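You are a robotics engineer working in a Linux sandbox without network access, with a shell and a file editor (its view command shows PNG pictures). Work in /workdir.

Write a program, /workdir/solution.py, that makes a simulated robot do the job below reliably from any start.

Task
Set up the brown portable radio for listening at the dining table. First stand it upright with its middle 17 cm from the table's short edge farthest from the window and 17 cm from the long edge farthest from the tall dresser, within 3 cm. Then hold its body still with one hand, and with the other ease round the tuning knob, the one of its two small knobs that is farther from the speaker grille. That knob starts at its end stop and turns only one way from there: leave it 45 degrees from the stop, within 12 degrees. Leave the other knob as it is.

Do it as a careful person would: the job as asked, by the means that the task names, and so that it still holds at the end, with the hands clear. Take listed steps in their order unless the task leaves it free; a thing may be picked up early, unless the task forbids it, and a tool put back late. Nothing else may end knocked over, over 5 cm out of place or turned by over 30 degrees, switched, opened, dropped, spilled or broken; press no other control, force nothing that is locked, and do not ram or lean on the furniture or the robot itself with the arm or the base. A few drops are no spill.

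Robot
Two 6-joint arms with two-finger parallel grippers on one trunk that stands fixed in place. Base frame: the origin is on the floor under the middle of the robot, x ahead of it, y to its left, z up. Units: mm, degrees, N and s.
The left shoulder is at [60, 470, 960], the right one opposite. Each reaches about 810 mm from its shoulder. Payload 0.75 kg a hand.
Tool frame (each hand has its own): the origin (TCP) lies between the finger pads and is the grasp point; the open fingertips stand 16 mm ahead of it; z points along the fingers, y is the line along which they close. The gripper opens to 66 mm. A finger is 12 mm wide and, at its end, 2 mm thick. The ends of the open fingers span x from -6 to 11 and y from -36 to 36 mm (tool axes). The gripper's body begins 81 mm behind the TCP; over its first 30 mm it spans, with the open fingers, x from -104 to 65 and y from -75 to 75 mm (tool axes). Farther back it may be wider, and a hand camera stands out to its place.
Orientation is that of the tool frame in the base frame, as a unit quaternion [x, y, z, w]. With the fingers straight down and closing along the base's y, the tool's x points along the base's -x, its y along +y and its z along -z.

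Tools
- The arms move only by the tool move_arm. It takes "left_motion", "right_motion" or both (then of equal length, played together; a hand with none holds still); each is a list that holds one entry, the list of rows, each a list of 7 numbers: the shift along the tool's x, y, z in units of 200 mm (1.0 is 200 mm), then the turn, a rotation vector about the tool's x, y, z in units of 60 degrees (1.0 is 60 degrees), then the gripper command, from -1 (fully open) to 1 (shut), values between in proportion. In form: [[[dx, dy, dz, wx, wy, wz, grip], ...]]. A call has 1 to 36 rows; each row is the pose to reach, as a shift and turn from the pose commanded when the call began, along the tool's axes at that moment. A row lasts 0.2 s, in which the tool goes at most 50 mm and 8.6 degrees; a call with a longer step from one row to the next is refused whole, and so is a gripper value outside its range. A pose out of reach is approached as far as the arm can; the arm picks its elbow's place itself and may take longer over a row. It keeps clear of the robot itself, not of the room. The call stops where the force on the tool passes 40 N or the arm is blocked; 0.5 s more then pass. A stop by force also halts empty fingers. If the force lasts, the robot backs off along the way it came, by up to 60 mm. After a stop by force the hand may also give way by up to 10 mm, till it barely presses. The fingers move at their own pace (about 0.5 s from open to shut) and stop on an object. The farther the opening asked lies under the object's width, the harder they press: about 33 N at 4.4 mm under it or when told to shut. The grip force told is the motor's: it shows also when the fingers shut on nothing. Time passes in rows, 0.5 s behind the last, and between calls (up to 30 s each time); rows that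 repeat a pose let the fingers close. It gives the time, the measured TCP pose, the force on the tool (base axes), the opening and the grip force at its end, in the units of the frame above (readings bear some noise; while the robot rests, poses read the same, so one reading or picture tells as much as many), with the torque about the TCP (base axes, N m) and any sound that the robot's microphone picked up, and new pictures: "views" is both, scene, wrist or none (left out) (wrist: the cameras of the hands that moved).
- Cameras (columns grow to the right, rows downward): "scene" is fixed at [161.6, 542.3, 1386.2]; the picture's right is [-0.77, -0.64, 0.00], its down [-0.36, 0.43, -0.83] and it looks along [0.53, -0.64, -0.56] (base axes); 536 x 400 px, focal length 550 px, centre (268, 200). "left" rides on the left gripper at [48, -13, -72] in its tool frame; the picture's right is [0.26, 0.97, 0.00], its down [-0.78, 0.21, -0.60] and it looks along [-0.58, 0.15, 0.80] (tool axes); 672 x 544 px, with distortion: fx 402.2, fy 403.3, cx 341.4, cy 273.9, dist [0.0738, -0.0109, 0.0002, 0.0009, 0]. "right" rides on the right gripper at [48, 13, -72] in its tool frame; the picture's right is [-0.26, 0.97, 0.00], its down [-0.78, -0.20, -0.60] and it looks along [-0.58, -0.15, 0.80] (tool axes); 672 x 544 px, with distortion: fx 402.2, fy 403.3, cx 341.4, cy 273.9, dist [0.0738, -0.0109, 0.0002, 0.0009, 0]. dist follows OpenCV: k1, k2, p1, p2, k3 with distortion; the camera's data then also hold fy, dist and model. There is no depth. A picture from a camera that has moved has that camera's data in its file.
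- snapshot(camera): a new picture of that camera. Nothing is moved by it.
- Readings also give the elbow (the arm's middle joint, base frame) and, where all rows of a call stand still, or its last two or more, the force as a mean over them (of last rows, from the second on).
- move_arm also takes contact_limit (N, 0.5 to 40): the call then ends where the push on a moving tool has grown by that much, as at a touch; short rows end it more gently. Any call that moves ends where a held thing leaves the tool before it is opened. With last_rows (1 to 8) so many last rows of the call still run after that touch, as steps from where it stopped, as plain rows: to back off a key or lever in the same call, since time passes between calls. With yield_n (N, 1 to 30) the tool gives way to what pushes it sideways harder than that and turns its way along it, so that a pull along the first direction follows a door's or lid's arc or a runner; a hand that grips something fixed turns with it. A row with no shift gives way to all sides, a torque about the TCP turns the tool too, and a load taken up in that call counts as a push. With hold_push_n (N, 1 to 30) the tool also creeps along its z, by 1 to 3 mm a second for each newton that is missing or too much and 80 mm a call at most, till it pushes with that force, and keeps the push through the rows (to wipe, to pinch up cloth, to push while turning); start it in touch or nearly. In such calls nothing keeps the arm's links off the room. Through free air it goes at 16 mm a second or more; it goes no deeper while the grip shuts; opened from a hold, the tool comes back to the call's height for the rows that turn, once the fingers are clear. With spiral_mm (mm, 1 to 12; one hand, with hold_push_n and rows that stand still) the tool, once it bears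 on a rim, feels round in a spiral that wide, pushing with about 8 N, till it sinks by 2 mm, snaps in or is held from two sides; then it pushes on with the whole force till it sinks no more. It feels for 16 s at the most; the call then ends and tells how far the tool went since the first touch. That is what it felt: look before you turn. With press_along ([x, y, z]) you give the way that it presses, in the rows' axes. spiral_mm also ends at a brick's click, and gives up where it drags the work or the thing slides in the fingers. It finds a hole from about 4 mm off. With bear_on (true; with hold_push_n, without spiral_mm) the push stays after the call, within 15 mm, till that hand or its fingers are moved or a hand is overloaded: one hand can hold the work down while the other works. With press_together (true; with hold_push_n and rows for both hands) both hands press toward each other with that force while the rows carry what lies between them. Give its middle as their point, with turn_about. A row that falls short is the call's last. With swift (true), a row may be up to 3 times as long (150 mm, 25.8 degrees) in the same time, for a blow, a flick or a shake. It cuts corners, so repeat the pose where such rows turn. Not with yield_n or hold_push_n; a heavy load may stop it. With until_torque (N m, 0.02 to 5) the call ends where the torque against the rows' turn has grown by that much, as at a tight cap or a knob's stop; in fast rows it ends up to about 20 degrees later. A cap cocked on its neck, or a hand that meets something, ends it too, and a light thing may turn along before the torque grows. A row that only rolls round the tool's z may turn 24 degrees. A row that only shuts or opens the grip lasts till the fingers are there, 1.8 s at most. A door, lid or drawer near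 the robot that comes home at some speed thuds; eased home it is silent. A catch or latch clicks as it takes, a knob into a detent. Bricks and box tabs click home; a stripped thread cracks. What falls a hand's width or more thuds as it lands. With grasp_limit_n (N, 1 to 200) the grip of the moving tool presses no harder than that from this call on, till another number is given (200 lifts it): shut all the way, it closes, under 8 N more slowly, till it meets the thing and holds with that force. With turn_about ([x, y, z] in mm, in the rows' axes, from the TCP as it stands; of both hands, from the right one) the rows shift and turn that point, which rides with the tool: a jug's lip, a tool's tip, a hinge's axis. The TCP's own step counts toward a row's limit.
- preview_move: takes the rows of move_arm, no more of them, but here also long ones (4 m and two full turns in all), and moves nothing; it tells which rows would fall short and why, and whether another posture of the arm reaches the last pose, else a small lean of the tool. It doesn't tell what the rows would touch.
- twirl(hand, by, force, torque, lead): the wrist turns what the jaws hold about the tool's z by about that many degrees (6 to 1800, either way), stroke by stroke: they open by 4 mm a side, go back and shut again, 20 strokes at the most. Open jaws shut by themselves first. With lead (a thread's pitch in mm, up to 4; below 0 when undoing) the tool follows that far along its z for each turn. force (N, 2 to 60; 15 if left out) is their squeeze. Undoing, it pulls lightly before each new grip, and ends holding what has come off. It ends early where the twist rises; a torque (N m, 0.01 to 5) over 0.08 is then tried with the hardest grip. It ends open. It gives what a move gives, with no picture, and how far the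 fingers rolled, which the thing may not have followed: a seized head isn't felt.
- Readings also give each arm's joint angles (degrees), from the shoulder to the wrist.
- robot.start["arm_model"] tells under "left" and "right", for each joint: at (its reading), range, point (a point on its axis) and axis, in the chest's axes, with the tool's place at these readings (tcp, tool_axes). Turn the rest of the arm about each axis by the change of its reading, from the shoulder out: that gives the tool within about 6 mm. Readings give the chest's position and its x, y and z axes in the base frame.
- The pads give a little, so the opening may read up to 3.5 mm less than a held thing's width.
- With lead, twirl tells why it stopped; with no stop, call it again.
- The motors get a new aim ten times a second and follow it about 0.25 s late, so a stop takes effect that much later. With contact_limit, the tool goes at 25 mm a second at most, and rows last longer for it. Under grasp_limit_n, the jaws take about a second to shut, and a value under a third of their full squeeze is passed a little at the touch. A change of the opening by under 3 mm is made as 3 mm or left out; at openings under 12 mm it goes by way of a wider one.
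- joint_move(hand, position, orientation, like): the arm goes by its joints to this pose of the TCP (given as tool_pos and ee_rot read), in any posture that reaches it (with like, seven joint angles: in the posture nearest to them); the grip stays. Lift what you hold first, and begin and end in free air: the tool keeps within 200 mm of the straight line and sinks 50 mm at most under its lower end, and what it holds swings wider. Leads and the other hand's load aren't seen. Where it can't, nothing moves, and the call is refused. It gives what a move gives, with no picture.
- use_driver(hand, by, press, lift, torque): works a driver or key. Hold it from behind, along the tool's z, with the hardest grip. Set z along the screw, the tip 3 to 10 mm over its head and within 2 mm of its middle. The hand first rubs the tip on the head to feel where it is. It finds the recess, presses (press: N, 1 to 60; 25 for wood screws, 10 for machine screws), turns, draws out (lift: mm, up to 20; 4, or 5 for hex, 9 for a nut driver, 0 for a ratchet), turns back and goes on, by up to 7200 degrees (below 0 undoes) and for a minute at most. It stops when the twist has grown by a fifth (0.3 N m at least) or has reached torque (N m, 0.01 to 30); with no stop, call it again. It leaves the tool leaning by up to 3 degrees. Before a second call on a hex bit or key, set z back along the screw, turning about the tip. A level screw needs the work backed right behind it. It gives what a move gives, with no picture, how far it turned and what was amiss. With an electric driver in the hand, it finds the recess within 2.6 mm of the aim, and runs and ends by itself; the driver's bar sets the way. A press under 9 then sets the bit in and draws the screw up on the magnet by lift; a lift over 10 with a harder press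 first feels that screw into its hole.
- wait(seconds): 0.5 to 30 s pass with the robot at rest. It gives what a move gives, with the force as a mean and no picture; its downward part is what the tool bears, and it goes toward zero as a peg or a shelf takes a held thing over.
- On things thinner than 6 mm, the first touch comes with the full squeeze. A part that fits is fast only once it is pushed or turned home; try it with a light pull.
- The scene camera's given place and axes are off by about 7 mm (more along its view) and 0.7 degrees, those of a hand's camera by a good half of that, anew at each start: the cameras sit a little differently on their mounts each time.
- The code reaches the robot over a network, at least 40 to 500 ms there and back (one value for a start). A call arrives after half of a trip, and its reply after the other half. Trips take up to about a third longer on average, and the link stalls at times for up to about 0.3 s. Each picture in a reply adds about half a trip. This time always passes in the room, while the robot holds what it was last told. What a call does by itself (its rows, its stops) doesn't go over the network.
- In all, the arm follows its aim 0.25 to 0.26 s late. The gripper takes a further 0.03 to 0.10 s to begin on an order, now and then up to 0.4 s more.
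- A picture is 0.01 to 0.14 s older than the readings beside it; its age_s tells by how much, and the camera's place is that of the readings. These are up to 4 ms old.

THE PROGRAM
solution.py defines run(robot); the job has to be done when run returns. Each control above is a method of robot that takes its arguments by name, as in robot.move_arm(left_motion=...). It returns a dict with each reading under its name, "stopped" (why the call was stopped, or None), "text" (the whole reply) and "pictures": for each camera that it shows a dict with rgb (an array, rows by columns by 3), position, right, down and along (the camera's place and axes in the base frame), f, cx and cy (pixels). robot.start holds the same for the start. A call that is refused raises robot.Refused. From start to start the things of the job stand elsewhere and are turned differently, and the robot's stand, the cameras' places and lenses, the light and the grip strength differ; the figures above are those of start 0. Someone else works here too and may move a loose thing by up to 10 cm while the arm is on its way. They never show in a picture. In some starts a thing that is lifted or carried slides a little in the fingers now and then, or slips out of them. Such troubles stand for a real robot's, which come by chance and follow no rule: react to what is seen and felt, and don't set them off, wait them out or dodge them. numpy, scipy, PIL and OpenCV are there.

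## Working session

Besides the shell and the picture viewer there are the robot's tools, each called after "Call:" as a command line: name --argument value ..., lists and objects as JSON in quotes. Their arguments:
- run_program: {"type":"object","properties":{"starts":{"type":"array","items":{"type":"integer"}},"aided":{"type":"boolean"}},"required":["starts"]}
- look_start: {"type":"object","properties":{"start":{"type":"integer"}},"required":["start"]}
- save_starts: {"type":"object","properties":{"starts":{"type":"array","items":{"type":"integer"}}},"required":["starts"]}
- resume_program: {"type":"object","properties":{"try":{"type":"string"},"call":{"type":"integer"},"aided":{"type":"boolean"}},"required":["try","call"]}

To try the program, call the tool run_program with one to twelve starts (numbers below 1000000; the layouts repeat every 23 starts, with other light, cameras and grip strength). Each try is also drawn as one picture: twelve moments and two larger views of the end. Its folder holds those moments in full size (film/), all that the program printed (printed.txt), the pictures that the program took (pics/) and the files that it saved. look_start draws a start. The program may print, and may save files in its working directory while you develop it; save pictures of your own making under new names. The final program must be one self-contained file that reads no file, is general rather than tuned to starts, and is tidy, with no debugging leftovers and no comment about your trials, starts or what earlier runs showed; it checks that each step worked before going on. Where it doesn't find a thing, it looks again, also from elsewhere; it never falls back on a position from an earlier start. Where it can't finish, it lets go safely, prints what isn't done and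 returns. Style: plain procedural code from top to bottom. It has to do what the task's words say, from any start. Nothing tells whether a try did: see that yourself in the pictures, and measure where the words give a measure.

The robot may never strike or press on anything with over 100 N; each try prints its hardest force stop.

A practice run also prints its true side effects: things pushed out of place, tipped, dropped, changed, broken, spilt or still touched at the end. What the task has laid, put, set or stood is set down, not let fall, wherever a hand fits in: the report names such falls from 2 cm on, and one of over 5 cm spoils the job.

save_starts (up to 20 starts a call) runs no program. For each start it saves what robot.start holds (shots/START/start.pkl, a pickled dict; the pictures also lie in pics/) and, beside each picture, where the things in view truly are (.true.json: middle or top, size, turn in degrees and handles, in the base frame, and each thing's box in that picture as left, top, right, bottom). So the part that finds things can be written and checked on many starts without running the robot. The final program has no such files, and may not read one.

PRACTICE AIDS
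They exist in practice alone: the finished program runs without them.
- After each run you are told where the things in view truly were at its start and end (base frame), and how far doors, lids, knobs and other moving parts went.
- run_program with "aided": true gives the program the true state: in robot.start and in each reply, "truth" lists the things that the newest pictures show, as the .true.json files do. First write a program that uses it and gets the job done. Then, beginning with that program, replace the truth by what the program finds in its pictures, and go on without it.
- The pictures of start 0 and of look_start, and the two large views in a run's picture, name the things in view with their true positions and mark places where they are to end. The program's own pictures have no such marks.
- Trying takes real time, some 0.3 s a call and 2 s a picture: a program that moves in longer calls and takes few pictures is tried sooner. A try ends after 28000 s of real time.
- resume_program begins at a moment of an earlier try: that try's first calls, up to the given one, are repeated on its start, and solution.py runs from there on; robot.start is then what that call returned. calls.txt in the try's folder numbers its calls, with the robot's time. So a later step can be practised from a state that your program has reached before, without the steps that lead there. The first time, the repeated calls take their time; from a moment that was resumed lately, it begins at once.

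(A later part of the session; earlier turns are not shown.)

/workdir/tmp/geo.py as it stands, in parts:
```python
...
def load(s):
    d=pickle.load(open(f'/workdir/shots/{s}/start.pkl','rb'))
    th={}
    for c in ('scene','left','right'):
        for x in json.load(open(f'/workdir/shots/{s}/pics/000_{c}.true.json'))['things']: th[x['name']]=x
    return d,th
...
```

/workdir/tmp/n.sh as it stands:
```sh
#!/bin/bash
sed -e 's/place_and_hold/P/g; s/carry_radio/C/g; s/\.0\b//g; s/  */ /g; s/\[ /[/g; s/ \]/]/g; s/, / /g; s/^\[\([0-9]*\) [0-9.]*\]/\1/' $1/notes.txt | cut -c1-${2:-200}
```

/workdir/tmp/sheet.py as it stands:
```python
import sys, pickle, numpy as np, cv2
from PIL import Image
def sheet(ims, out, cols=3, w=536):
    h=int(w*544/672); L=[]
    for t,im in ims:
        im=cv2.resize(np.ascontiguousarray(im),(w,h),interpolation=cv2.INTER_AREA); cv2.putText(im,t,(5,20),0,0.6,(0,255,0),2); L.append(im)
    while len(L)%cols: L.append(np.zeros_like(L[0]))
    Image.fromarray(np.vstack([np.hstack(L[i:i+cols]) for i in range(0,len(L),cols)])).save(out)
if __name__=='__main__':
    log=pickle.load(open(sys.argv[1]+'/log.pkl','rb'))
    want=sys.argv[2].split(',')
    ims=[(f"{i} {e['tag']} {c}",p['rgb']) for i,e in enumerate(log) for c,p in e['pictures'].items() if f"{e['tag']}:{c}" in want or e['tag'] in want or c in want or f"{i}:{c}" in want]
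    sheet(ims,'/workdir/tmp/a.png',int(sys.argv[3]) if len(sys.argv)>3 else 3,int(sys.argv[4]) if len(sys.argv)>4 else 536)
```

```bash
cd /workdir && tmp/n.sh runs/013_start2 170 | grep -v 'truth\|watch' | head -150
```

```text
1 mount left 1 0.97 [-4.1 -2. 3.7]
2 mount right 1 1.00 [2.3 0.9 -2.5]
3 dev_move<run l n=4 [221. 69. 1101.] err [-0.2 -0.5 0.8] 0.4 tau [4.3 -0.9] F25 lead [-0.1 1.3 0.2] gap 66 q [68 16 60 0 104 68] 
3 dev_move<run r n=4 [256. -161. 1101.] err [0. -0.8 0.9] 0.6 tau [3.5 2.8] F9 lead [0.1 1.1 -0.7] gap 66 q [58 2 80 0 98 57] 
4 dev_move<look_round l n=14 [157. 224. 1154.] err [-3. 4.3 4.1] 0.6 tau [1.3 -2.6] F16 lead [0.5 0.3 0.2] gap 66 q [73 -26 98 -6 92 19] 
4 dev_move<look_round r n=14 [156. -223. 1152.] err [-3.7 -2.8 2.] 0.5 tau [2.1 -1.8] F14 lead [-0.5 0.5 0.3] gap 66 q [73 -25 98 -5 92 19] 
6 mount left 2 1.00 [-4.7 -2.2 3.7]
7 mount right 2 0.91 [1.9 1.6 -1.7]
7 search scene sure 109 0.85 0.81 seen off [595.8 -16.7 767.5] [-0.2 0.7 -0.2]
7 search left sure 121 0.95 0.93 seen off [584.7 -26.9 748.5] [0.1 1.6 -0.8]
7 search right sure 96 0.93 0.82 seen off [599.3 -12.9 745.9] [0.2 2.3 1.]
7 survey [593.3 -18.8] -0.18 goal [446.7 78.4] corner yaw -45.43 off [146.6 -97.3]
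7 plan 70.92 right [45 35] [446.7 78.4] 40.00
7 looking [0.4 35.]
8 dev_move<reach r n=17 [446. -95. 1034.] err [0.2 2.5 -5.3] 1.1 tau [-2.2 1.8] F23 lead [-0. -0.3 -0.2] gap 66 q [48 27 61 -18 74 -50] 
9 sight right sure 97 0.88 0.73 seen off [-10.9 -2.9 -0.8] [0.3 0.4 -1.] [10.9 1.1]
10 dev_move<reach r n=10 [563. -43. 995.] err [-1.5 0.6 -1.4] 0.7 tau [-2.5 1.7] F21 lead [-0.1 -0.3 -0.2] gap 34 q [37 34 67 17 28 -79] 
11 dev_move<reach r n=3 [566. -42. 975.] err [1.2 0.9 3.6] 0.3 tau [-2.9 -2.2] F8 lead [-0.1 -0.3 0.9] gap 34 q [37 35 69 19 24 -81] 
13 dev_move<reach r n=8 [598. -23. 948.] err [7.2 -6. 1.] 1.2 tau [-1.7 2.2] F26 lead [0.2 -0.2 -0.3] gap 34 q [36 45 57 17 25 -79] 
14 dev_move<reach r n=2 [591. -17. 946.] err [0.5 0.6 -0.7] 0.4 tau [-0.9 0.3] F7 lead [0.2 0.1 0.1] gap 34 q [37 45 56 17 26 -78] 
15 dev_move<set_opening r n=1 [591. -17. 944.] err [0. 0. 0.] 0 tau [-1.8 0.9] F16 lead [0.1 0.3 0.1] gap 9 q [37 46 56 16 27 -77] 
17 dev_move<hoist r n=2 [589. -17. 944.] err [-2.3 -0.4 -3.9] 0.7 tau [3.8 3.5] F16 lead [0.1 2.2 -0.4] gap 9 q [37 46 56 16 28 -77] 
19 dev_move<hoist r n=2 [589. -16. 948.] err [-2.9 -0.6 -6.2] 1 tau [8.2 6.1] F23 lead [-0.1 3.3 -1.] gap 9 q [37 46 55 15 29 -76] 
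21 dev_move<hoist r n=3 [593. -15. 960.] err [-0.6 0.1 -0.] 0.3 tau [6.9 5.5] F23 lead [-0.1 3. -0.9] gap 9 q [37 46 53 15 30 -76] 
23 dev_move<hoist r n=2 [593. -15. 960.] err [-0.6 0.1 -0.] 0.3 tau [6.3 5.4] F24 lead [-0.1 3. -0.7] gap 9 q [37 46 53 15 30 -76] 
25 dev_move<hoist r n=5 [582. -1. 962.] err [3.2 -1.3 2.7] 0.8 tau [6.9 5.3] F21 lead [0.1 3.2 -0.6] gap 9 q [38 46 53 22 30 -84] 
27 dev_move<hoist r n=5 [565. 14. 962.] err [2.2 -0. 2.3] 0.7 tau [8. 3.7] F14 lead [0.2 3.3 -0.4] gap 9 q [39 46 53 27 32 -91] 
29 dev_move<hoist r n=5 [546. 27. 960.] err [-0.1 -0.7 0.2] 0.8 tau [3.3 2.3] F9 lead [0.1 2.9 -0.4] gap 10 q [40 46 53 32 34 -98] 
31 dev_move<hoist r n=4 [529. 42. 962.] err [0.5 1.4 2.2] 0.6 tau [10. 3.] F25 lead [0. 4.1 -0.2] gap 10 q [40 46 53 37 36 -104] 
33 dev_move<hoist r n=5 [510. 52. 960.] err [0.6 -0.6 0.3] 0.2 tau [7.1 3.1] F13 lead [0.1 3.1 -0.2] gap 10 q [41 45 53 41 39 -110] 
35 dev_move<hoist r n=5 [491. 64. 960.] err [0.5 0.7 0.2] 0.5 tau [7.6 2.1] F20 lead [0. 3. -0.3] gap 10 q [42 45 54 44 41 -114] 
37 dev_move<hoist r n=5 [469. 73. 959.] err [-0.2 -0.9 -0.3] 0.4 tau [6.4 2.4] F13 lead [0.2 2.8 -0.3] gap 10 q [43 45 54 47 45 -119] 
39 dev_move<hoist r n=4 [448. 83. 959.] err [-0. 0.2 -0.5] 0.3 tau [7.2 2.4] F17 lead [0.1 3.1 -0.2] gap 10 q [44 45 54 49 47 -123] 
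41 dev_move<hoist r n=2 [447. 84. 959.] err [-0.9 0.7 3.4] 0.4 tau [5.8 1.2] F18 lead [0. 2.6 0.3] gap 10 q [44 45 54 49 47 -123] 
42 dev_move<hoist r n=2 [446. 84. 956.] err [-1.6 1.2 1.6] 0.5 tau [5.2 0.4] F21 lead [-0. 2.7 0.4] gap 10 q [44 45 54 50 46 -124] 
43 dev_move<hoist r n=2 [441. 88. 953.] err [-6.1 5.7 0.6] 0.8 tau [6.6 1.5] F19 lead [-0.7 3. 0.2] gap 10 q [45 45 55 51 46 -125] 
44 dev_move<hoist r n=2 [441. 88. 953.] err [-5.5 6. 4.1] 0.8 tau [5.7 -0.6] F32 lead [-1.3 2.8 0.6] gap 10 q [45 45 55 51 46 -125] 
45 dev_move<hoist r n=2 [443. 84. 955.] err [-3.5 2.5 5.9] 0.4 tau [5.3 -0.8] F32 lead [-1.7 2.3 0.6] gap 10 q [45 45 56 50 46 -125] 
46 dev_move<hoist r n=2 [445. 81. 957.] err [-0.3 0.3 5.9] 0.6 tau [3.8 -1.5] F31 lead [-1.6 2.1 0.5] gap 10 q [44 44 56 51 46 -125] 
47 dev_move<relax r n=2 [445. 81. 957.] err [0. -0.1 0.1] 0.2 tau [-0.8 0.9] F14 lead [-1.7 0.4 0.3] gap 10 q [44 44 56 51 46 -125] 
49 dev_move<set_opening r n=1 [461. 69. 956.] err [0. 0. 0.] 0 tau [-1.1 0.6] F10 lead [-0.1 0.5 0.3] gap 34 q [43 44 56 50 46 -126] 
50 dev_move<leave_handle r n=7 [457. 25. 973.] err [2.1 0.6 -19.1] 1.8 tau [4.3 -1.2] F25 lead [-0.2 2.1 0.8] gap 34 q [40 36 67 51 47 -128] 
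51 dev_move<leave_handle r n=5 [424. 26. 1054.] err [-1.6 1.2 2.5] 0.6 tau [4.4 2.7] F9 lead [0.1 2.1 -0.] gap 34 q [42 28 67 47 50 -121] 
52 dev_move<look_round l n=24 [159. 220. 1147.] err [-1.2 0.3 -2.6] 0.3 tau [-1.5 2.1] F14 lead [0.6 -1.4 -1.1] gap 66 q [70 -24 98 -3 92 16] 
52 dev_move<look_round r n=24 [158. -224. 1155.] err [-2.2 -3.5 4.9] 1.9 tau [2. 1.6] F5 lead [-0.1 0.4 -0.7] gap 66 q [64 -25 97 -1 91 10] 
55 search scene UNSURE 35 0.27 0.24 seen off [549.5 106.7 759.3] [0.1 -0.1 34.1]
55 search left UNSURE 41 0.34 0.26 seen off [448.6 -315.4 759.8] [1.1 -0.6 -47.4]
55 search right sure 120 0.94 0.87 seen off [437.3 104.7 761.9] [-0.1 -0.4 43.2]
55 no corner
56 dev_move<look_round l n=8 [191. 139. 1169.] err [1.3 -1.3 -1.4] 0.6 tau [-1.2 2.5] F19 lead [0. -1.2 -1.2] gap 66 q [75 -5 77 -13 96 47] 
56 dev_move<look_round r n=8 [187. -143. 1174.] err [-2.5 -3.2 3.7] 0.2 tau [-1. 2.5] F19 lead [-0.3 -0.8 -0.7] gap 66 q [72 -7 77 -12 96 43] 
59 search scene UNSURE 33 0.26 0.23 seen off [544. 114.2 756.3] [0.3 -0.1 34.5]
59 search left sure 112 0.88 0.82 seen off [441.4 104.4 755.5] [-0.4 1.4 42.6]
59 search right sure 104 0.85 0.87 seen off [432.9 98.4 761.4] [-0.4 -0.2 43.]
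59 survey [437.2 101.4] 42.79 goal [441.7 82.2] corner yaw -47.21 off [-4.6 19.2]
59 plan 14.26 left [15 10] [441.7 82.2] 20.00
59 looking [5. 40.]
60 dev_move<reach l n=8 [273. 78. 1048.] err [1.9 1.4 -0.6] 0.9 tau [-2.2 1.7] F19 lead [0.2 -0.8 -0.6] gap 66 q [68 17 72 -20 91 22] 
61 sight left sure 91 0.82 0.77 seen off [-1.5 -0. -1.9] [0.4 0.3 1.1] [4.5 1.1]
62 dev_move<reach l n=8 [426. 96. 1013.] err [1.3 -0.7 -0.3] 0.2 tau [-1.5 2.3] F27 lead [0.3 -0.5 -0.2] gap 34 q [49 31 55 -12 86 1] 
63 dev_move<reach l n=3 [426. 96. 987.] err [1.4 -0.9 -0.9] 0.4 tau [0.5 -2.] F18 lead [0.1 0.7 0.7] gap 34 q [49 31 60 -12 81 1] 
65 dev_move<reach l n=7 [439. 100. 947.] err [0.3 1.4 -0.4] 0.4 tau [-2.5 -2.1] F8 lead [-0. -0.6 0.6] gap 34 q [48 33 64 -12 75 2] 
66 dev_move<set_opening l n=1 [438. 100. 945.] err [0. 0. 0.] 0 tau [-1.5 -1.9] F9 lead [0. -0.4 0.7] gap 9 q [48 33 64 -12 75 2] 
68 dev_move<hoist l n=2 [438. 100. 945.] err [-0.4 0.5 -3.9] 0.1 tau [5.3 3.4] F12 lead [0. 1.7 0.] gap 9 q [48 33 64 -12 75 2] 
70 dev_move<hoist l n=2 [436. 103. 950.] err [-2.8 3.8 -5.1] 1.1 tau [7. 6.] F23 lead [-0.1 2.1 -1.1] gap 9 q [48 33 63 -12 77 1] 
72 dev_move<hoist l n=2 [439. 99. 961.] err [0.3 0.3 0.2] 0.3 tau [6.3 5.7] F24 lead [-0.2 2.2 -0.9] gap 9 q [48 33 61 -12 78 1] 
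74 dev_move<hoist l n=2 [440. 99. 963.] err [0.5 0.2 2.5] 0.3 tau [7.2 6.] F23 lead [-0.3 2.4 -0.5] gap 9 q [48 33 61 -12 78 1] 
76 dev_move<hoist l n=7 [441. 91. 962.] err [0.8 -0.8 1.4] 0.5 tau [6.9 3.6] F13 lead [-0.2 2.3 -0.4] gap 9 q [48 33 61 -11 76 -7] 
78 dev_move<hoist l n=7 [441. 85. 961.] err [-0.6 -0.4 -0.2] 0.3 tau [6.5 2.3] F14 lead [-0. 2.5 -0.2] gap 9 q [47 33 61 -9 74 -14] 
80 dev_move<hoist l n=7 [443. 80. 960.] err [-0.2 0.5 -0.5] 0.3 tau [6.9 3.] F13 lead [-0. 2.7 -0.3] gap 9 q [47 33 61 -7 73 -23] 
82 dev_move<hoist l n=2 [443. 79. 958.] err [0.9 -1.1 1.1] 0.6 tau [6.6 1.7] F17 lead [-0. 2.3 -0.2] gap 9 q [47 33 62 -7 72 -23] 
83 dev_move<hoist l n=2 [443. 79. 956.] err [0.6 -0.9 2.5] 0.2 tau [6.2 1.3] F18 lead [-0. 2.1 0.3] gap 9 q [47 33 62 -7 72 -22] 
84 dev_move<hoist l n=2 [441. 80. 949.] err [-0.8 0.3 -3.4] 0.1 tau [5.9 0.8] F20 lead [-0. 2. -0.5] gap 9 q [47 33 64 -7 71 -22] 
85 dev_move<hoist l n=2 [442. 80. 947.] err [0.8 -0.8 2.5] 0.2 tau [6.3 2.] F14 lead [0. 2. -0.] gap 9 q [47 33 64 -7 70 -22] 
86 dev_move<hoist l n=2 [440. 77. 945.] err [-0.9 -3.8 1.5] 0.7 tau [5.3 0.4] F19 lead [0.3 2. 0.2] gap 9 q [47 33 64 -7 69 -22] 
87 dev_move<hoist l n=2 [440. 78. 945.] err [-1.3 -3.3 4.3] 0.8 tau [5.8 -0.2] F25 lead [0.6 1.8 0.2] gap 9 q [47 33 65 -7 69 -22] 
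88 dev_move<hoist l n=2 [439. 82. 944.] err [-0.8 -0. 3.4] 0.3 tau [5. -0.2] F22 lead [0.6 1.7 0.6] gap 9 q [47 33 65 -7 69 -22] 
89 dev_move<hoist l n=2 [439. 83. 944.] err [0. -0.6 3.9] 0.4 tau [4.8 -1.8] F31 lead [0.5 1.8 0.9] gap 9 q [47 33 66 -7 69 -22] 
90 dev_move<relax l n=2 [440. 83. 944.] err [0.5 0.1 -0.2] 0.5 tau [-0.9 -0.] F5 lead [0.5 -0.4 0.2] gap 9 q [47 32 66 -7 68 -22] 
92 dev_move<set_opening l n=1 [440. 83. 944.] err [0. 0. 0.] 0 tau [-0.5 -0.8] F4 lead [0.6 -0.5 0.1] gap 34 q [47 32 66 -7 68 -22] 
93 dev_move<leave_handle l n=8 [427. 91. 989.] err [3. 4. -11.7] 1.7 tau [4.5 2.9] F10 lead [-0.2 1.8 -0.4] gap 34 q [48 29 63 -8 76 -22] 
94 dev_move<leave_handle l n=4 [395. 88. 1062.] err [1. 0.7 1.9] 0.2 tau [3.9 2.6] F9 lead [-0.3 1.9 0.1] gap 34 q [50 24 57 -8 86 -20] 
95 dev_move<look_round l n=14 [158. 224. 1156.] err [-1.7 3.9 6.1] 1.9 tau [2.6 -1.5] F15 lead [-0. 0.3 0.2] gap 66 q [66 -26 98 -1 91 12] 
95 dev_move<look_round r n=14 [158. -220. 1146.] err [-2.2 -0.5 -4.3] 0.6 tau [2.4 -1.5] F14 lead [-0.8 0.3 -0.] gap 66 q [66 -24 97 -2 92 11] 
98 search scene sure 110 0.86 0.84 seen off [452.6 88.9 763.] [-0.5 1.1 20.2]
98 search left sure 109 0.85 0.77 seen off [441.9 86.2 766.9] [0.6 -0.5 21.2]
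98 search right sure 118 0.92 0.86 seen off [448.6 92.4 759.1] [0.4 0.2 20.2]
98 survey [447.7 89.1] 20.29 goal [449. 78.2] corner yaw -45.71 off [-1.3 10.9]
98 looking [0. 35.]
99 dev_move<reach l n=10 [279. 121. 1045.] err [-4.3 3.8 -2.8] 0.7 tau [-2.1 2.] F17 lead [0.2 -1.2 -1.] gap 66 q [66 6 85 -16 82 10] 
100 sight left sure 106 0.91 0.87 seen off [2.2 2.4 -6.2] [-0.2 0.4 0.4] [6.5 0.5]
101 dev_move<reach l n=8 [430. 144. 1013.] err [2.9 -0.3 -0.7] 0.1 tau [-1.4 2.6] F20 lead [-0. -0.6 -0.3] gap 34 q [36 18 76 13 72 -35] 
102 dev_move<reach l n=3 [428. 145. 989.] err [0.8 1.3 1.1] 0.3 tau [-2. -2.3] F9 lead [-0.3 -0.5 0.5] gap 34 q [36 18 80 14 67 -36] 
104 dev_move<reach l n=8 [433. 129. 948.] err [0.3 -0.4 0.4] 0.2 tau [-2.5 -2.] F7 lead [-0.4 -0.5 0.8] gap 34 q [38 22 82 14 61 -36] 
105 dev_move<set_opening l n=1 [433. 129. 947.] err [0. 0. 0.] 0 tau [-2.5 -2.6] F9 lead [-0.3 -0.5 0.6] gap 17 q [38 22 82 14 61 -36] 
106 dev_move<hold_radio l n=4 [433. 124. 932.] err [-1.7 -0.3 0.3] 0.2 tau [-2.3 -2.4] F9 lead [-0.2 -0.7 0.5] gap 17 q [38 24 83 14 59 -37] 
107 dev_move<hold_radio l n=3 [433. 124. 930.] err [0.6 -0.1 -2.6] 0.2 tau [-8.1 -6.1] F20 lead [-0.3 -1.8 0.5] gap 17 q [38 24 83 14 58 -37] 
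108 dev_move<set_opening l n=1 [435. 124. 930.] err [0. 0. 0.] 0 tau [-6.5 -2.5] F14 lead [-0.3 -1.9 0.4] gap 7 q [38 24 83 14 58 -37] 
111 hold [-0. -0.1 -2.3] -0.24
111 like [77.6 26.2 0. 109.1 87.2 -49.3 -87.2]
112 dev_move<swing_to r n=1 [303. -70. 932.] err [0.5 0.1 -2.] 0.5 tau [-1.4 -0.6] F4 lead [0.2 0.1 -0.] gap 66 q [73 15 120 86 -43 -53] 
113 sight right sure 62 0.98 0.80 seen off [-10.4 -12.6 3.8] [-0.8 -1.1 -0.4] [16.3 1.4]
114 dev_move<reach r n=10 [368. -55. 814.] err [4. -8.1 -9.3] 1.7 tau [-2.3 1.9] F14 lead [0. 0. -0.9] gap 66 q [65 36 114 64 -44 -31] 
115 dev_move<reach r n=2 [367. -51. 818.] err [3.7 -3.7 -5.5] 0.9 tau [0.2 1.9] F8 lead [0.1 1.2 -0.6] gap 66 q [66 36 114 64 -45 -31] 
116 dev_move<reach r n=2 [364. -49. 817.] err [0.5 -1.9 -6.1] 0.8 tau [2.8 -1.6] F15 lead [0.2 2.1 0.1] gap 66 q [66 36 114 64 -45 -31] 
117 sight right sure 54 0.89 0.87 seen off [0.3 -0.4 2.6] [-0.5 -1.2 -0.7] [1. 1.5]
117 pointer 0.67 [0. -0.2]
118 dev_move<reach r n=12 [379. -37. 819.] err [-1.9 0.2 -3.7] 0.7 tau [-2. 2.] F14 lead [0.1 0.2 -0.8] gap 38 q [68 41 104 79 -52 -63] 
119 dev_move<reach r n=2 [380. -37. 821.] err [-1.3 0.6 -2.1] 0.3 tau [3.7 1.7] F9 lead [-0. 2.3 -0.7] gap 38 q [68 41 103 79 -53 -64] 
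120 dev_move<reach r n=2 [381. -37. 823.] err [-0.2 0.5 -0.2] 0.6 tau [3. 1.2] F7 lead [-0.1 2.5 -0.3] gap 38 q [68 41 103 79 -53 -64] 
121 sight right sure 47 0.96 0.87 seen off [-1.3 0.5 -1.7] [-0. 0.4 0.1] [1.6 0.4]
122 dev_move<reach r n=3 [405. -29. 823.] err [-0.3 -0.3 0.3] 0.8 tau [-2.2 2.1] F16 lead [-0.3 0.4 -0.8] gap 38 q [66 43 99 78 -51 -66] 
123 sight right UNSURE 25 0.50 0.53 seen off [21.3 -11.5 -4.3] [-1.7 2. -11.8] [7.2 12.1]
124 dev_move<reach r n=4 [424. -21. 823.] err [0.5 0.7 -0.1] 0.1 tau [-1.9 2.4] F17 lead [-0.3 0.5 -0.6] gap 38 q [64 45 95 79 -49 -69] 
126 dev_move<set_opening r n=1 [424. -20. 822.] err [0. 0. 0.] 0 tau [-1.9 0.8] F10 lead [-0.4 0.6 -0.3] gap 27 q [64 45 95 79 -49 -70] 
128 dev_move<twist_knob r n=23 [427. -26. 824.] err [1.8 -0.5 0.3] 0.4 tau [3.7 -1.7] F18 lead [-0.1 2.6 0.3] gap 27 q [56 39 107 40 -37 1] 
131 dev_move<set_opening r n=1 [427. -25. 825.] err [0. 0. 0.] 0 tau [3.5 -1.4] F16 lead [-0.1 2.5 0.2] gap 39 q [56 39 107 40 -37 1] 
132 dev_move<twist_knob r n=6 [393. -37. 825.] err [-0.8 0.4 0.4] 0.6 tau [3.4 -1.9] F18 lead [0.3 2.4 0.] gap 39 q [59 36 114 40 -41 4] 
133 dev_move<reach r n=10 [363. -47. 824.] err [-0.8 0. 0.3] 1 tau [3.2 1.7] F9 lead [0.2 2.2 -0.7] gap 39 q [67 36 114 65 -46 -30] 
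134 sight right sure 55 0.98 0.96 seen off [0.5 -0.8 1.7] [0.2 -0.8 -0.3] [0.5 0.9]
134 pointer 1.12 [45. -0.8]
134 turned 47.98
135 dev_move<leave_knob r n=7 [303. -68. 886.] err [0.6 1.5 2.] 0.4 tau [3.3 -1.8] F17 lead [0.1 2.2 0.5] gap 39 q [75 22 124 76 -50 -38] 
136 dev_move<relax l n=2 [434. 124. 930.] err [-0.2 0.1 0.1] 0.1 tau [2.4 -0.9] F13 lead [-0.2 1.1 -0.1] gap 7 q [38 24 83 14 58 -37] 
137 dev_move<relax l n=2 [433. 124. 930.] err [-0.1 -0.1 0.] 0 tau [0.4 2.8] F15 lead [-0.2 0.1 -0.3] gap 7 q [38 24 83 14 58 -37] 
138 dev_move<relax l n=2 [434. 124. 930.] err [0.1 -0. 0.] 0.2 tau [-0.8 -0.4] F2 lead [-0.2 -0.1 0.1] gap 7 q [38 24 83 14 58 -37] 
139 dev_move<set_opening l n=1 [433. 124. 930.] err [0. 0. 0.] 0 tau [-0.2 -1.9] F10 lead [-0.1 -0.1 0.2] gap 34 q [38 24 83 14 58 -37] 
140 dev_move<leave_handle l n=7 [426. 140. 974.] err [-0.1 -0.9 -11.9] 1.4 tau [4.4 3.] F10 lead [-0.1 1.7 -0.2] gap 34 q [37 20 81 14 66 -36] 
141 dev_move<leave_handle l n=4 [396. 144. 1046.] err [-0.2 2.5 0.6] 0.7 tau [4.1 2.9] F10 lead [-0.4 1.1 -1.] gap 34 q [39 12 78 12 74 -31] 
```

```bash
cd /workdir && tmp/n.sh runs/013_start2 150 | awk '$1>=38 && $1<=60' | grep 'truth\|watch'; echo; tmp/n.sh runs/013_start2 150 | awk '$1>=79 && $1<=98' | grep 'truth\|watch'; ls runs/013_start2 runs/013_start2/film
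```

```text
38 truth [476 77 873] 39.00 7 761.00 [0 0]
38 watch left sure 94 0.73 0.70 seen off [13. -9.4 -20.8] [1.3 2.8 0.7]
40 truth [456 86 873] 43.00 7 761.00 [0 0]
40 watch left sure 92 0.72 0.67 seen off [7.6 -2.1 -11.] [1. 1.7 1.6]
48 truth [453 86 871] 44.00 8 757.00 [0 0]
48 watch left sure 87 0.74 0.67 seen off [11.4 -14.1 -21.6] [1.5 1.6 1.9]
53 truth [447 98 856] 43.00 0 760.00 [0]
54 truth [447 98 856] 43.00 0 760.00 [0]
55 truth [447 98 856] 43.00 0 760.00 [0]
57 truth [447 98 856] 43.00 0 760.00 [0 0]
58 truth [447 98 856] 43.00 0 760.00 [0 0]
59 truth [447 98 856] 43.00 0 760.00 [0 0]

79 truth [453 85 872] 28.00 2 773.00 [0 0]
79 watch right sure 94 0.80 0.76 seen off [5.4 0.1 -1.9] [-0.8 -0.2 0.9]
81 truth [455 80 872] 20.00 2 772.00 [0 0]
81 watch right sure 96 0.83 0.82 seen off [5.9 0.8 -2.4] [-0.9 0.1 0.6]
91 truth [453 85 856] 21.00 0 760.00 [0 0]
91 watch right sure 93 0.79 0.81 seen off [6.6 3.3 -2.3] [0.5 0.4 0.3]
96 truth [453 84 856] 21.00 0 760.00 [0]
97 truth [453 84 856] 21.00 0 760.00 [0]
98 truth [453 84 856] 21.00 0 760.00 [0]
runs/013_start2:
calls.txt
film
film.png
log.pkl
notes.txt
pics
printed.txt
solution.py

runs/013_start2/film:
00_0s.png
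01_14s.png
02_30s.png
03_50s.png
04_67s.png
05_80s.png
06_98s.png
07_117s.png
08_136s.png
09_155s.png
10_185s.png
11_205s.png
```

```bash
cd /workdir && tmp/n.sh runs/013_start2 150 | awk '$1>=12 && $1<=40' | grep 'truth\|watch'; cat runs/013_start2/printed.txt; ls runs/013_start2/pics | head -60
```

```text
12 truth [600 -22 856] 0.00 0 760.00 [0 0]
12 watch left sure 109 0.85 0.86 seen off [0.3 0.2 -0.3] [0.1 0. 0.2]
16 truth [601 -22 856] 0.00 1 760.00 [0 0]
18 truth [600 -22 856] 0.00 0 760.00 [0 0]
18 watch left sure 104 0.81 0.77 seen off [3.1 0.8 -0.2] [0.3 -0.1 0.]
20 truth [600 -19 860] 1.00 2 760.00 [0 0]
20 watch left sure 109 0.85 0.82 seen off [4.9 3.6 -1.1] [2.6 -0.8 0.8]
22 truth [605 -14 871] 2.00 4 765.00 [0 0]
22 watch left sure 110 0.86 0.81 seen off [6.6 5.8 -2.1] [4. -1.1 1.6]
24 truth [605 -13 871] 2.00 4 765.00 [0 0]
24 watch left sure 110 0.86 0.81 seen off [6.6 5.9 -1.8] [4. -1.2 1.7]
26 truth [595 1 874] 7.00 5 766.00 [0 0]
26 watch left sure 104 0.81 0.79 seen off [6.5 5. -2.3] [3.8 -0.8 1.3]
28 truth [578 17 874] 12.00 5 766.00 [0 0]
28 watch left sure 102 0.80 0.73 seen off [6.9 4.1 -2.] [3.5 -0.9 0.8]
30 truth [556 31 872] 19.00 6 762.00 [0 0]
30 watch left sure 91 0.71 0.66 seen off [10.8 2. -10.2] [3.3 -1.3 2.]
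32 truth [538 47 874] 23.00 7 763.00 [0 0]
32 watch left sure 88 0.69 0.65 seen off [11.5 -1.3 -12.3] [2.2 -1. 1.6]
34 truth [519 56 873] 28.00 7 761.00 [0 -0]
34 watch left sure 85 0.66 0.64 seen off [12.2 -4.5 -14.1] [1.6 -0.5 1.7]
36 truth [499 68 873] 33.00 7 762.00 [0 0]
36 watch left sure 92 0.72 0.69 seen off [12.4 -7.5 -18.4] [1.9 0.4 1.7]
38 truth [476 77 873] 39.00 7 761.00 [0 0]
38 watch left sure 94 0.73 0.70 seen off [13. -9.4 -20.8] [1.3 2.8 0.7]
40 truth [456 86 873] 43.00 7 761.00 [0 0]
40 watch left sure 92 0.72 0.67 seen off [7.6 -2.1 -11.] [1. 1.7 1.6]
000_left.json
000_left.png
000_right.json
000_right.png
000_scene.json
000_scene.png
001_left.json
001_left.png
002_right.json
002_right.png
006_scene.json
006_scene.png
007_left.json
007_left.png
008_right.json
008_right.png
011_right.json
011_right.png
015_left.json
015_left.png
020_right.json
020_right.png
022_left.json
022_left.png
024_left.json
024_left.png
027_left.json
027_left.png
029_left.json
029_left.png
031_left.json
031_left.png
034_left.json
034_left.png
036_left.json
036_left.png
038_left.json
038_left.png
041_left.json
041_left.png
043_left.json
043_left.png
046_left.json
046_left.png
048_left.json
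048_left.png
058_left.json
058_left.png
065_scene.json
065_scene.png
066_left.json
066_left.png
067_right.json
067_right.png
069_scene.json
069_scene.png
070_left.json
070_left.png
071_right.json
071_right.png
```

```bash
cd /workdir && python3 -c "
from PIL import Image
ims=[Image.open('runs/013_start2/pics/'+n).convert('RGB') for n in ['020_right.png','015_left.png','027_left.png','036_left.png','048_left.png','058_left.png']]
W,H=560,453
s=Image.new('RGB',(W*3,H*2))
for i,im in enumerate(ims): s.paste(im.resize((W,H)),((i%3)*W,(i//3)*H))
s.save('tmp/a.png')"
```

```text
(no output)
```

View /workdir/tmp/a.png

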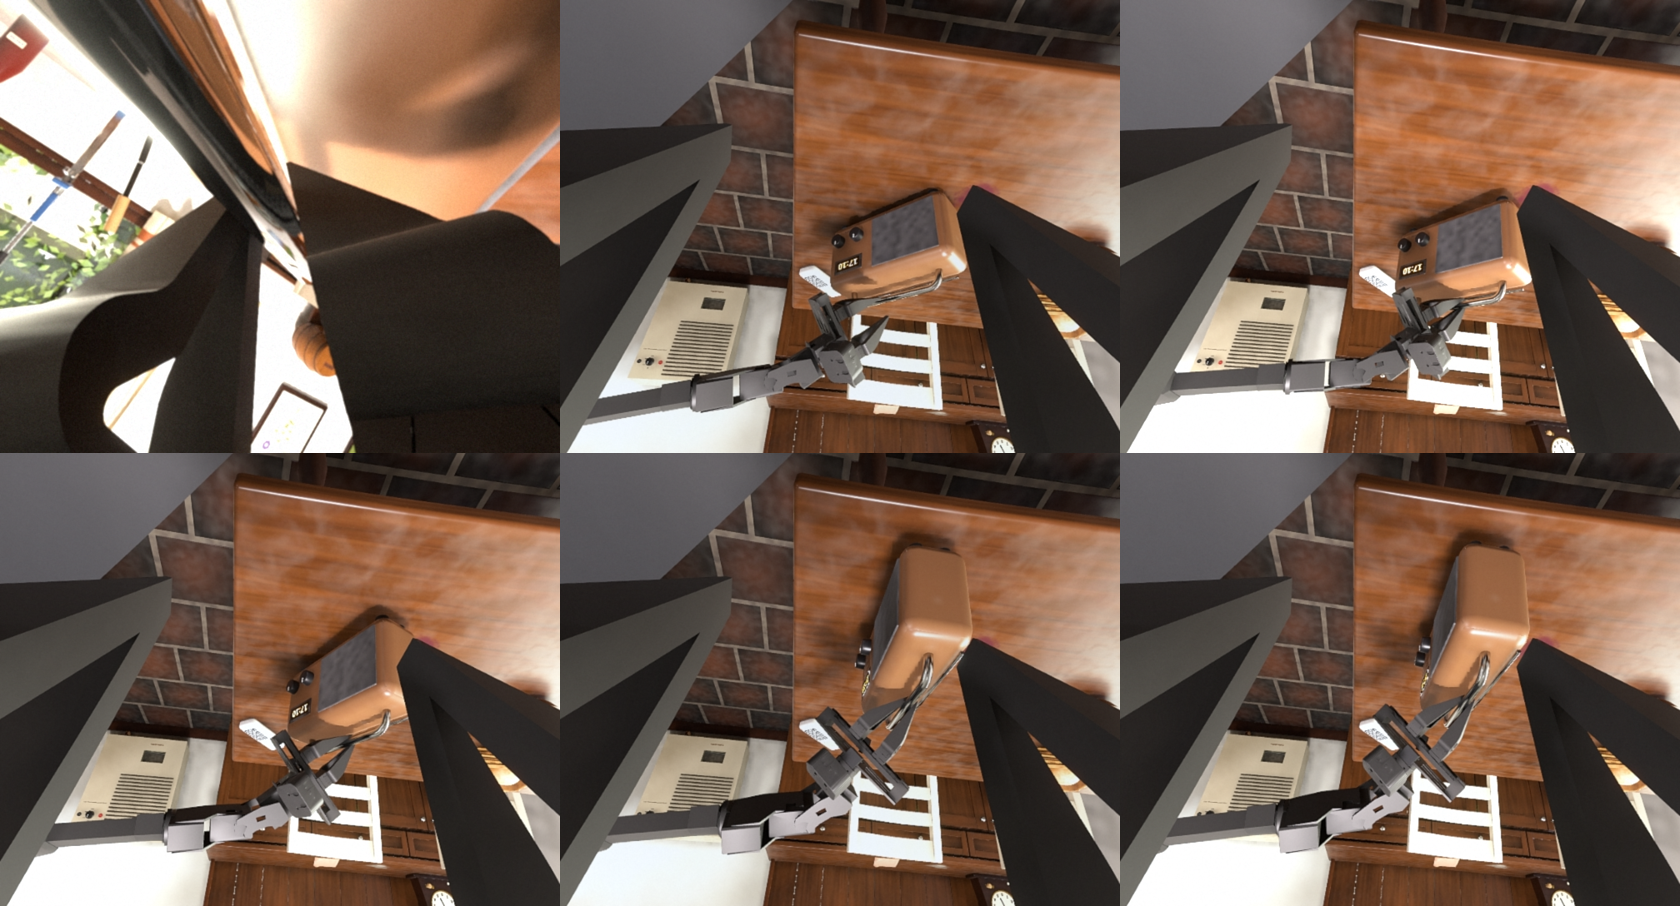

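```bash
cd /workdir && cat tmp/ev.py | head -50; python3 - <<'E'
import pickle
L=pickle.load(open('runs/013_start2/log.pkl','rb'))
for e in L:
    if e['call'] in (12,22,40):
        for k,v in e['truth'].items():
            if 'radio' in k: print(e['call'],v)
E
```

```text
import sys, pickle, glob, time, json
import numpy as np, cv2
from PIL import Image
for f in ('p0_head','p1_see','p2_table'):
    try: exec(open(f'/workdir/dev/{f}.py').read())
    except FileNotFoundError: pass
from sheet import sheet
def tool_of(r,h): return pose(Rotation.from_quat(r[h+'_ee_rot']).as_matrix(), r[h+'_tool_pos'])
def views_of(log):
    acc={}; out=[]
    for i,e in enumerate(log):
        for c,p in e['pictures'].items():
            v=make_view(p); v['cam']=c; v['tag']=e['tag']; v['i']=i; v['truth']=e.get('truth'); v['r']=e['r']
            if c!='scene':
                T=tool_of(e['r'],c); a=acc.setdefault(c,dict(n=0,w=0,nom=inverse(T)@v['camera'])); gap=e['r'][c+'_finger_gap']
                if gap>65 and not (a['n']>=2 and a['q']>0.93):
                    a['n']+=1; a['w']=a['w']+v['cues']; a['m'],a['q']=fit_mount(v,a['w']/a['n'],a['nom'])
                v['camera']=T@a['m']; hide_fingers(v,a['m'],gap); v['mount']=a['m'];v['mq']=a['q']; v['nom']=a['nom']; v['tool']=T
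            out.append(v)
    return out
def drawfit(v,cam,crop=True):
    im=np.clip(np.exp(v['light'])-15,0,255).astype(np.uint8); im[v['free']==0]//=2
    im=cv2.resize(im,None,fx=2,fy=2); P=radio_outline(cam[:3,3])[0]; uv=project(v,cam,P)*2+.5
    for a,b in uv:
        if abs(a)<3000 and abs(b)<3000: cv2.circle(im,(int(round(a)),int(round(b))),2,(0,255,0),-1)
    if crop:
        x0,y0=np.clip(uv.min(0)-40,0,[1100,900]).astype(int); x1,y1=np.clip(uv.max(0)+40,200,3000).astype(int)
        if im[y0:y1,x0:x1].size: im=im[y0:y1,x0:x1]
    return im
def err(v,fit,T):
    true=inverse(T)@v['camera']; c=fit['camera']
    return rotation_vector(c[:3,:3]@true[:3,:3].T), c[:3,3]-true[:3,3]
def truth_pose(t): r=t['radio']; return upright(r['centre'],r['yaw']+90)
12 {'name': 'radio', 'centre': [600.0, -22.0, 856.0], 'size': [260.0, 86.0, 192.0], 'yaw': -90.0, 'tilt': 0, 'foot_top_z': [760.0, 952.0], 'handles': [[600.0, -22.0, 944.0]]}
12 {'name': 'radio tuning knob', 'centre': [548.0, -121.0, 816.0], 'handles': [[547.0, -121.0, 816.0]], 'moves': 'turns', 'axis': [1.0, 0.0, 0.0], 'pivot': [557.0, -121.0, 816.0], 'now': 0.0, 'shut_open': [0.0, 270.0]}
12 {'name': 'radio volume knob', 'centre': [548.0, -74.0, 816.0], 'handles': [[547.0, -74.0, 816.0]], 'moves': 'turns', 'axis': [1.0, 0.0, 0.0], 'pivot': [557.0, -74.0, 816.0], 'now': 0.0, 'shut_open': [0.0, 270.0]}
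22 {'name': 'radio', 'centre': [605.0, -14.0, 871.0], 'size': [260.0, 86.0, 192.0], 'yaw': -88.0, 'tilt': 4, 'foot_top_z': [765.0, 977.0], 'handles': [[604.0, -20.0, 959.0]]}
22 {'name': 'radio tuning knob', 'centre': [558.0, -111.0, 823.0], 'handles': [[557.0, -111.0, 823.0]], 'moves': 'turns', 'axis': [1.0, 0.04, 0.01], 'pivot': [566.0, -111.0, 823.0], 'now': 0.0, 'shut_open': [0.0, 270.0]}
22 {'name': 'radio volume knob', 'centre': [556.0, -64.0, 827.0], 'handles': [[555.0, -64.0, 827.0]], 'moves': 'turns', 'axis': [1.0, 0.04, 0.01], 'pivot': [565.0, -64.0, 827.0], 'now': 0.0, 'shut_open': [0.0, 270.0]}
40 {'name': 'radio', 'centre': [456.0, 86.0, 873.0], 'size': [260.0, 86.0, 192.0], 'yaw': -47.0, 'tilt': 7, 'foot_top_z': [761.0, 985.0], 'handles': [[463.0, 78.0, 960.0]]}
40 {'name': 'radio tuning knob', 'centre': [482.0, -16.0, 820.0], 'handles': [[481.0, -17.0, 820.0]], 'moves': 'turns', 'axis': [0.73, 0.69, 0.01], 'pivot': [489.0, -10.0, 820.0], 'now': 0.0, 'shut_open': [0.0, 270.0]}
40 {'name': 'radio volume knob', 'centre': [451.0, 18.0, 826.0], 'handles': [[449.0, 17.0, 826.0]], 'moves': 'turns', 'axis': [0.73, 0.69, 0.01], 'pivot': [457.0, 23.0, 826.0], 'now': 0.0, 'shut_open': [0.0, 270.0]}
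```

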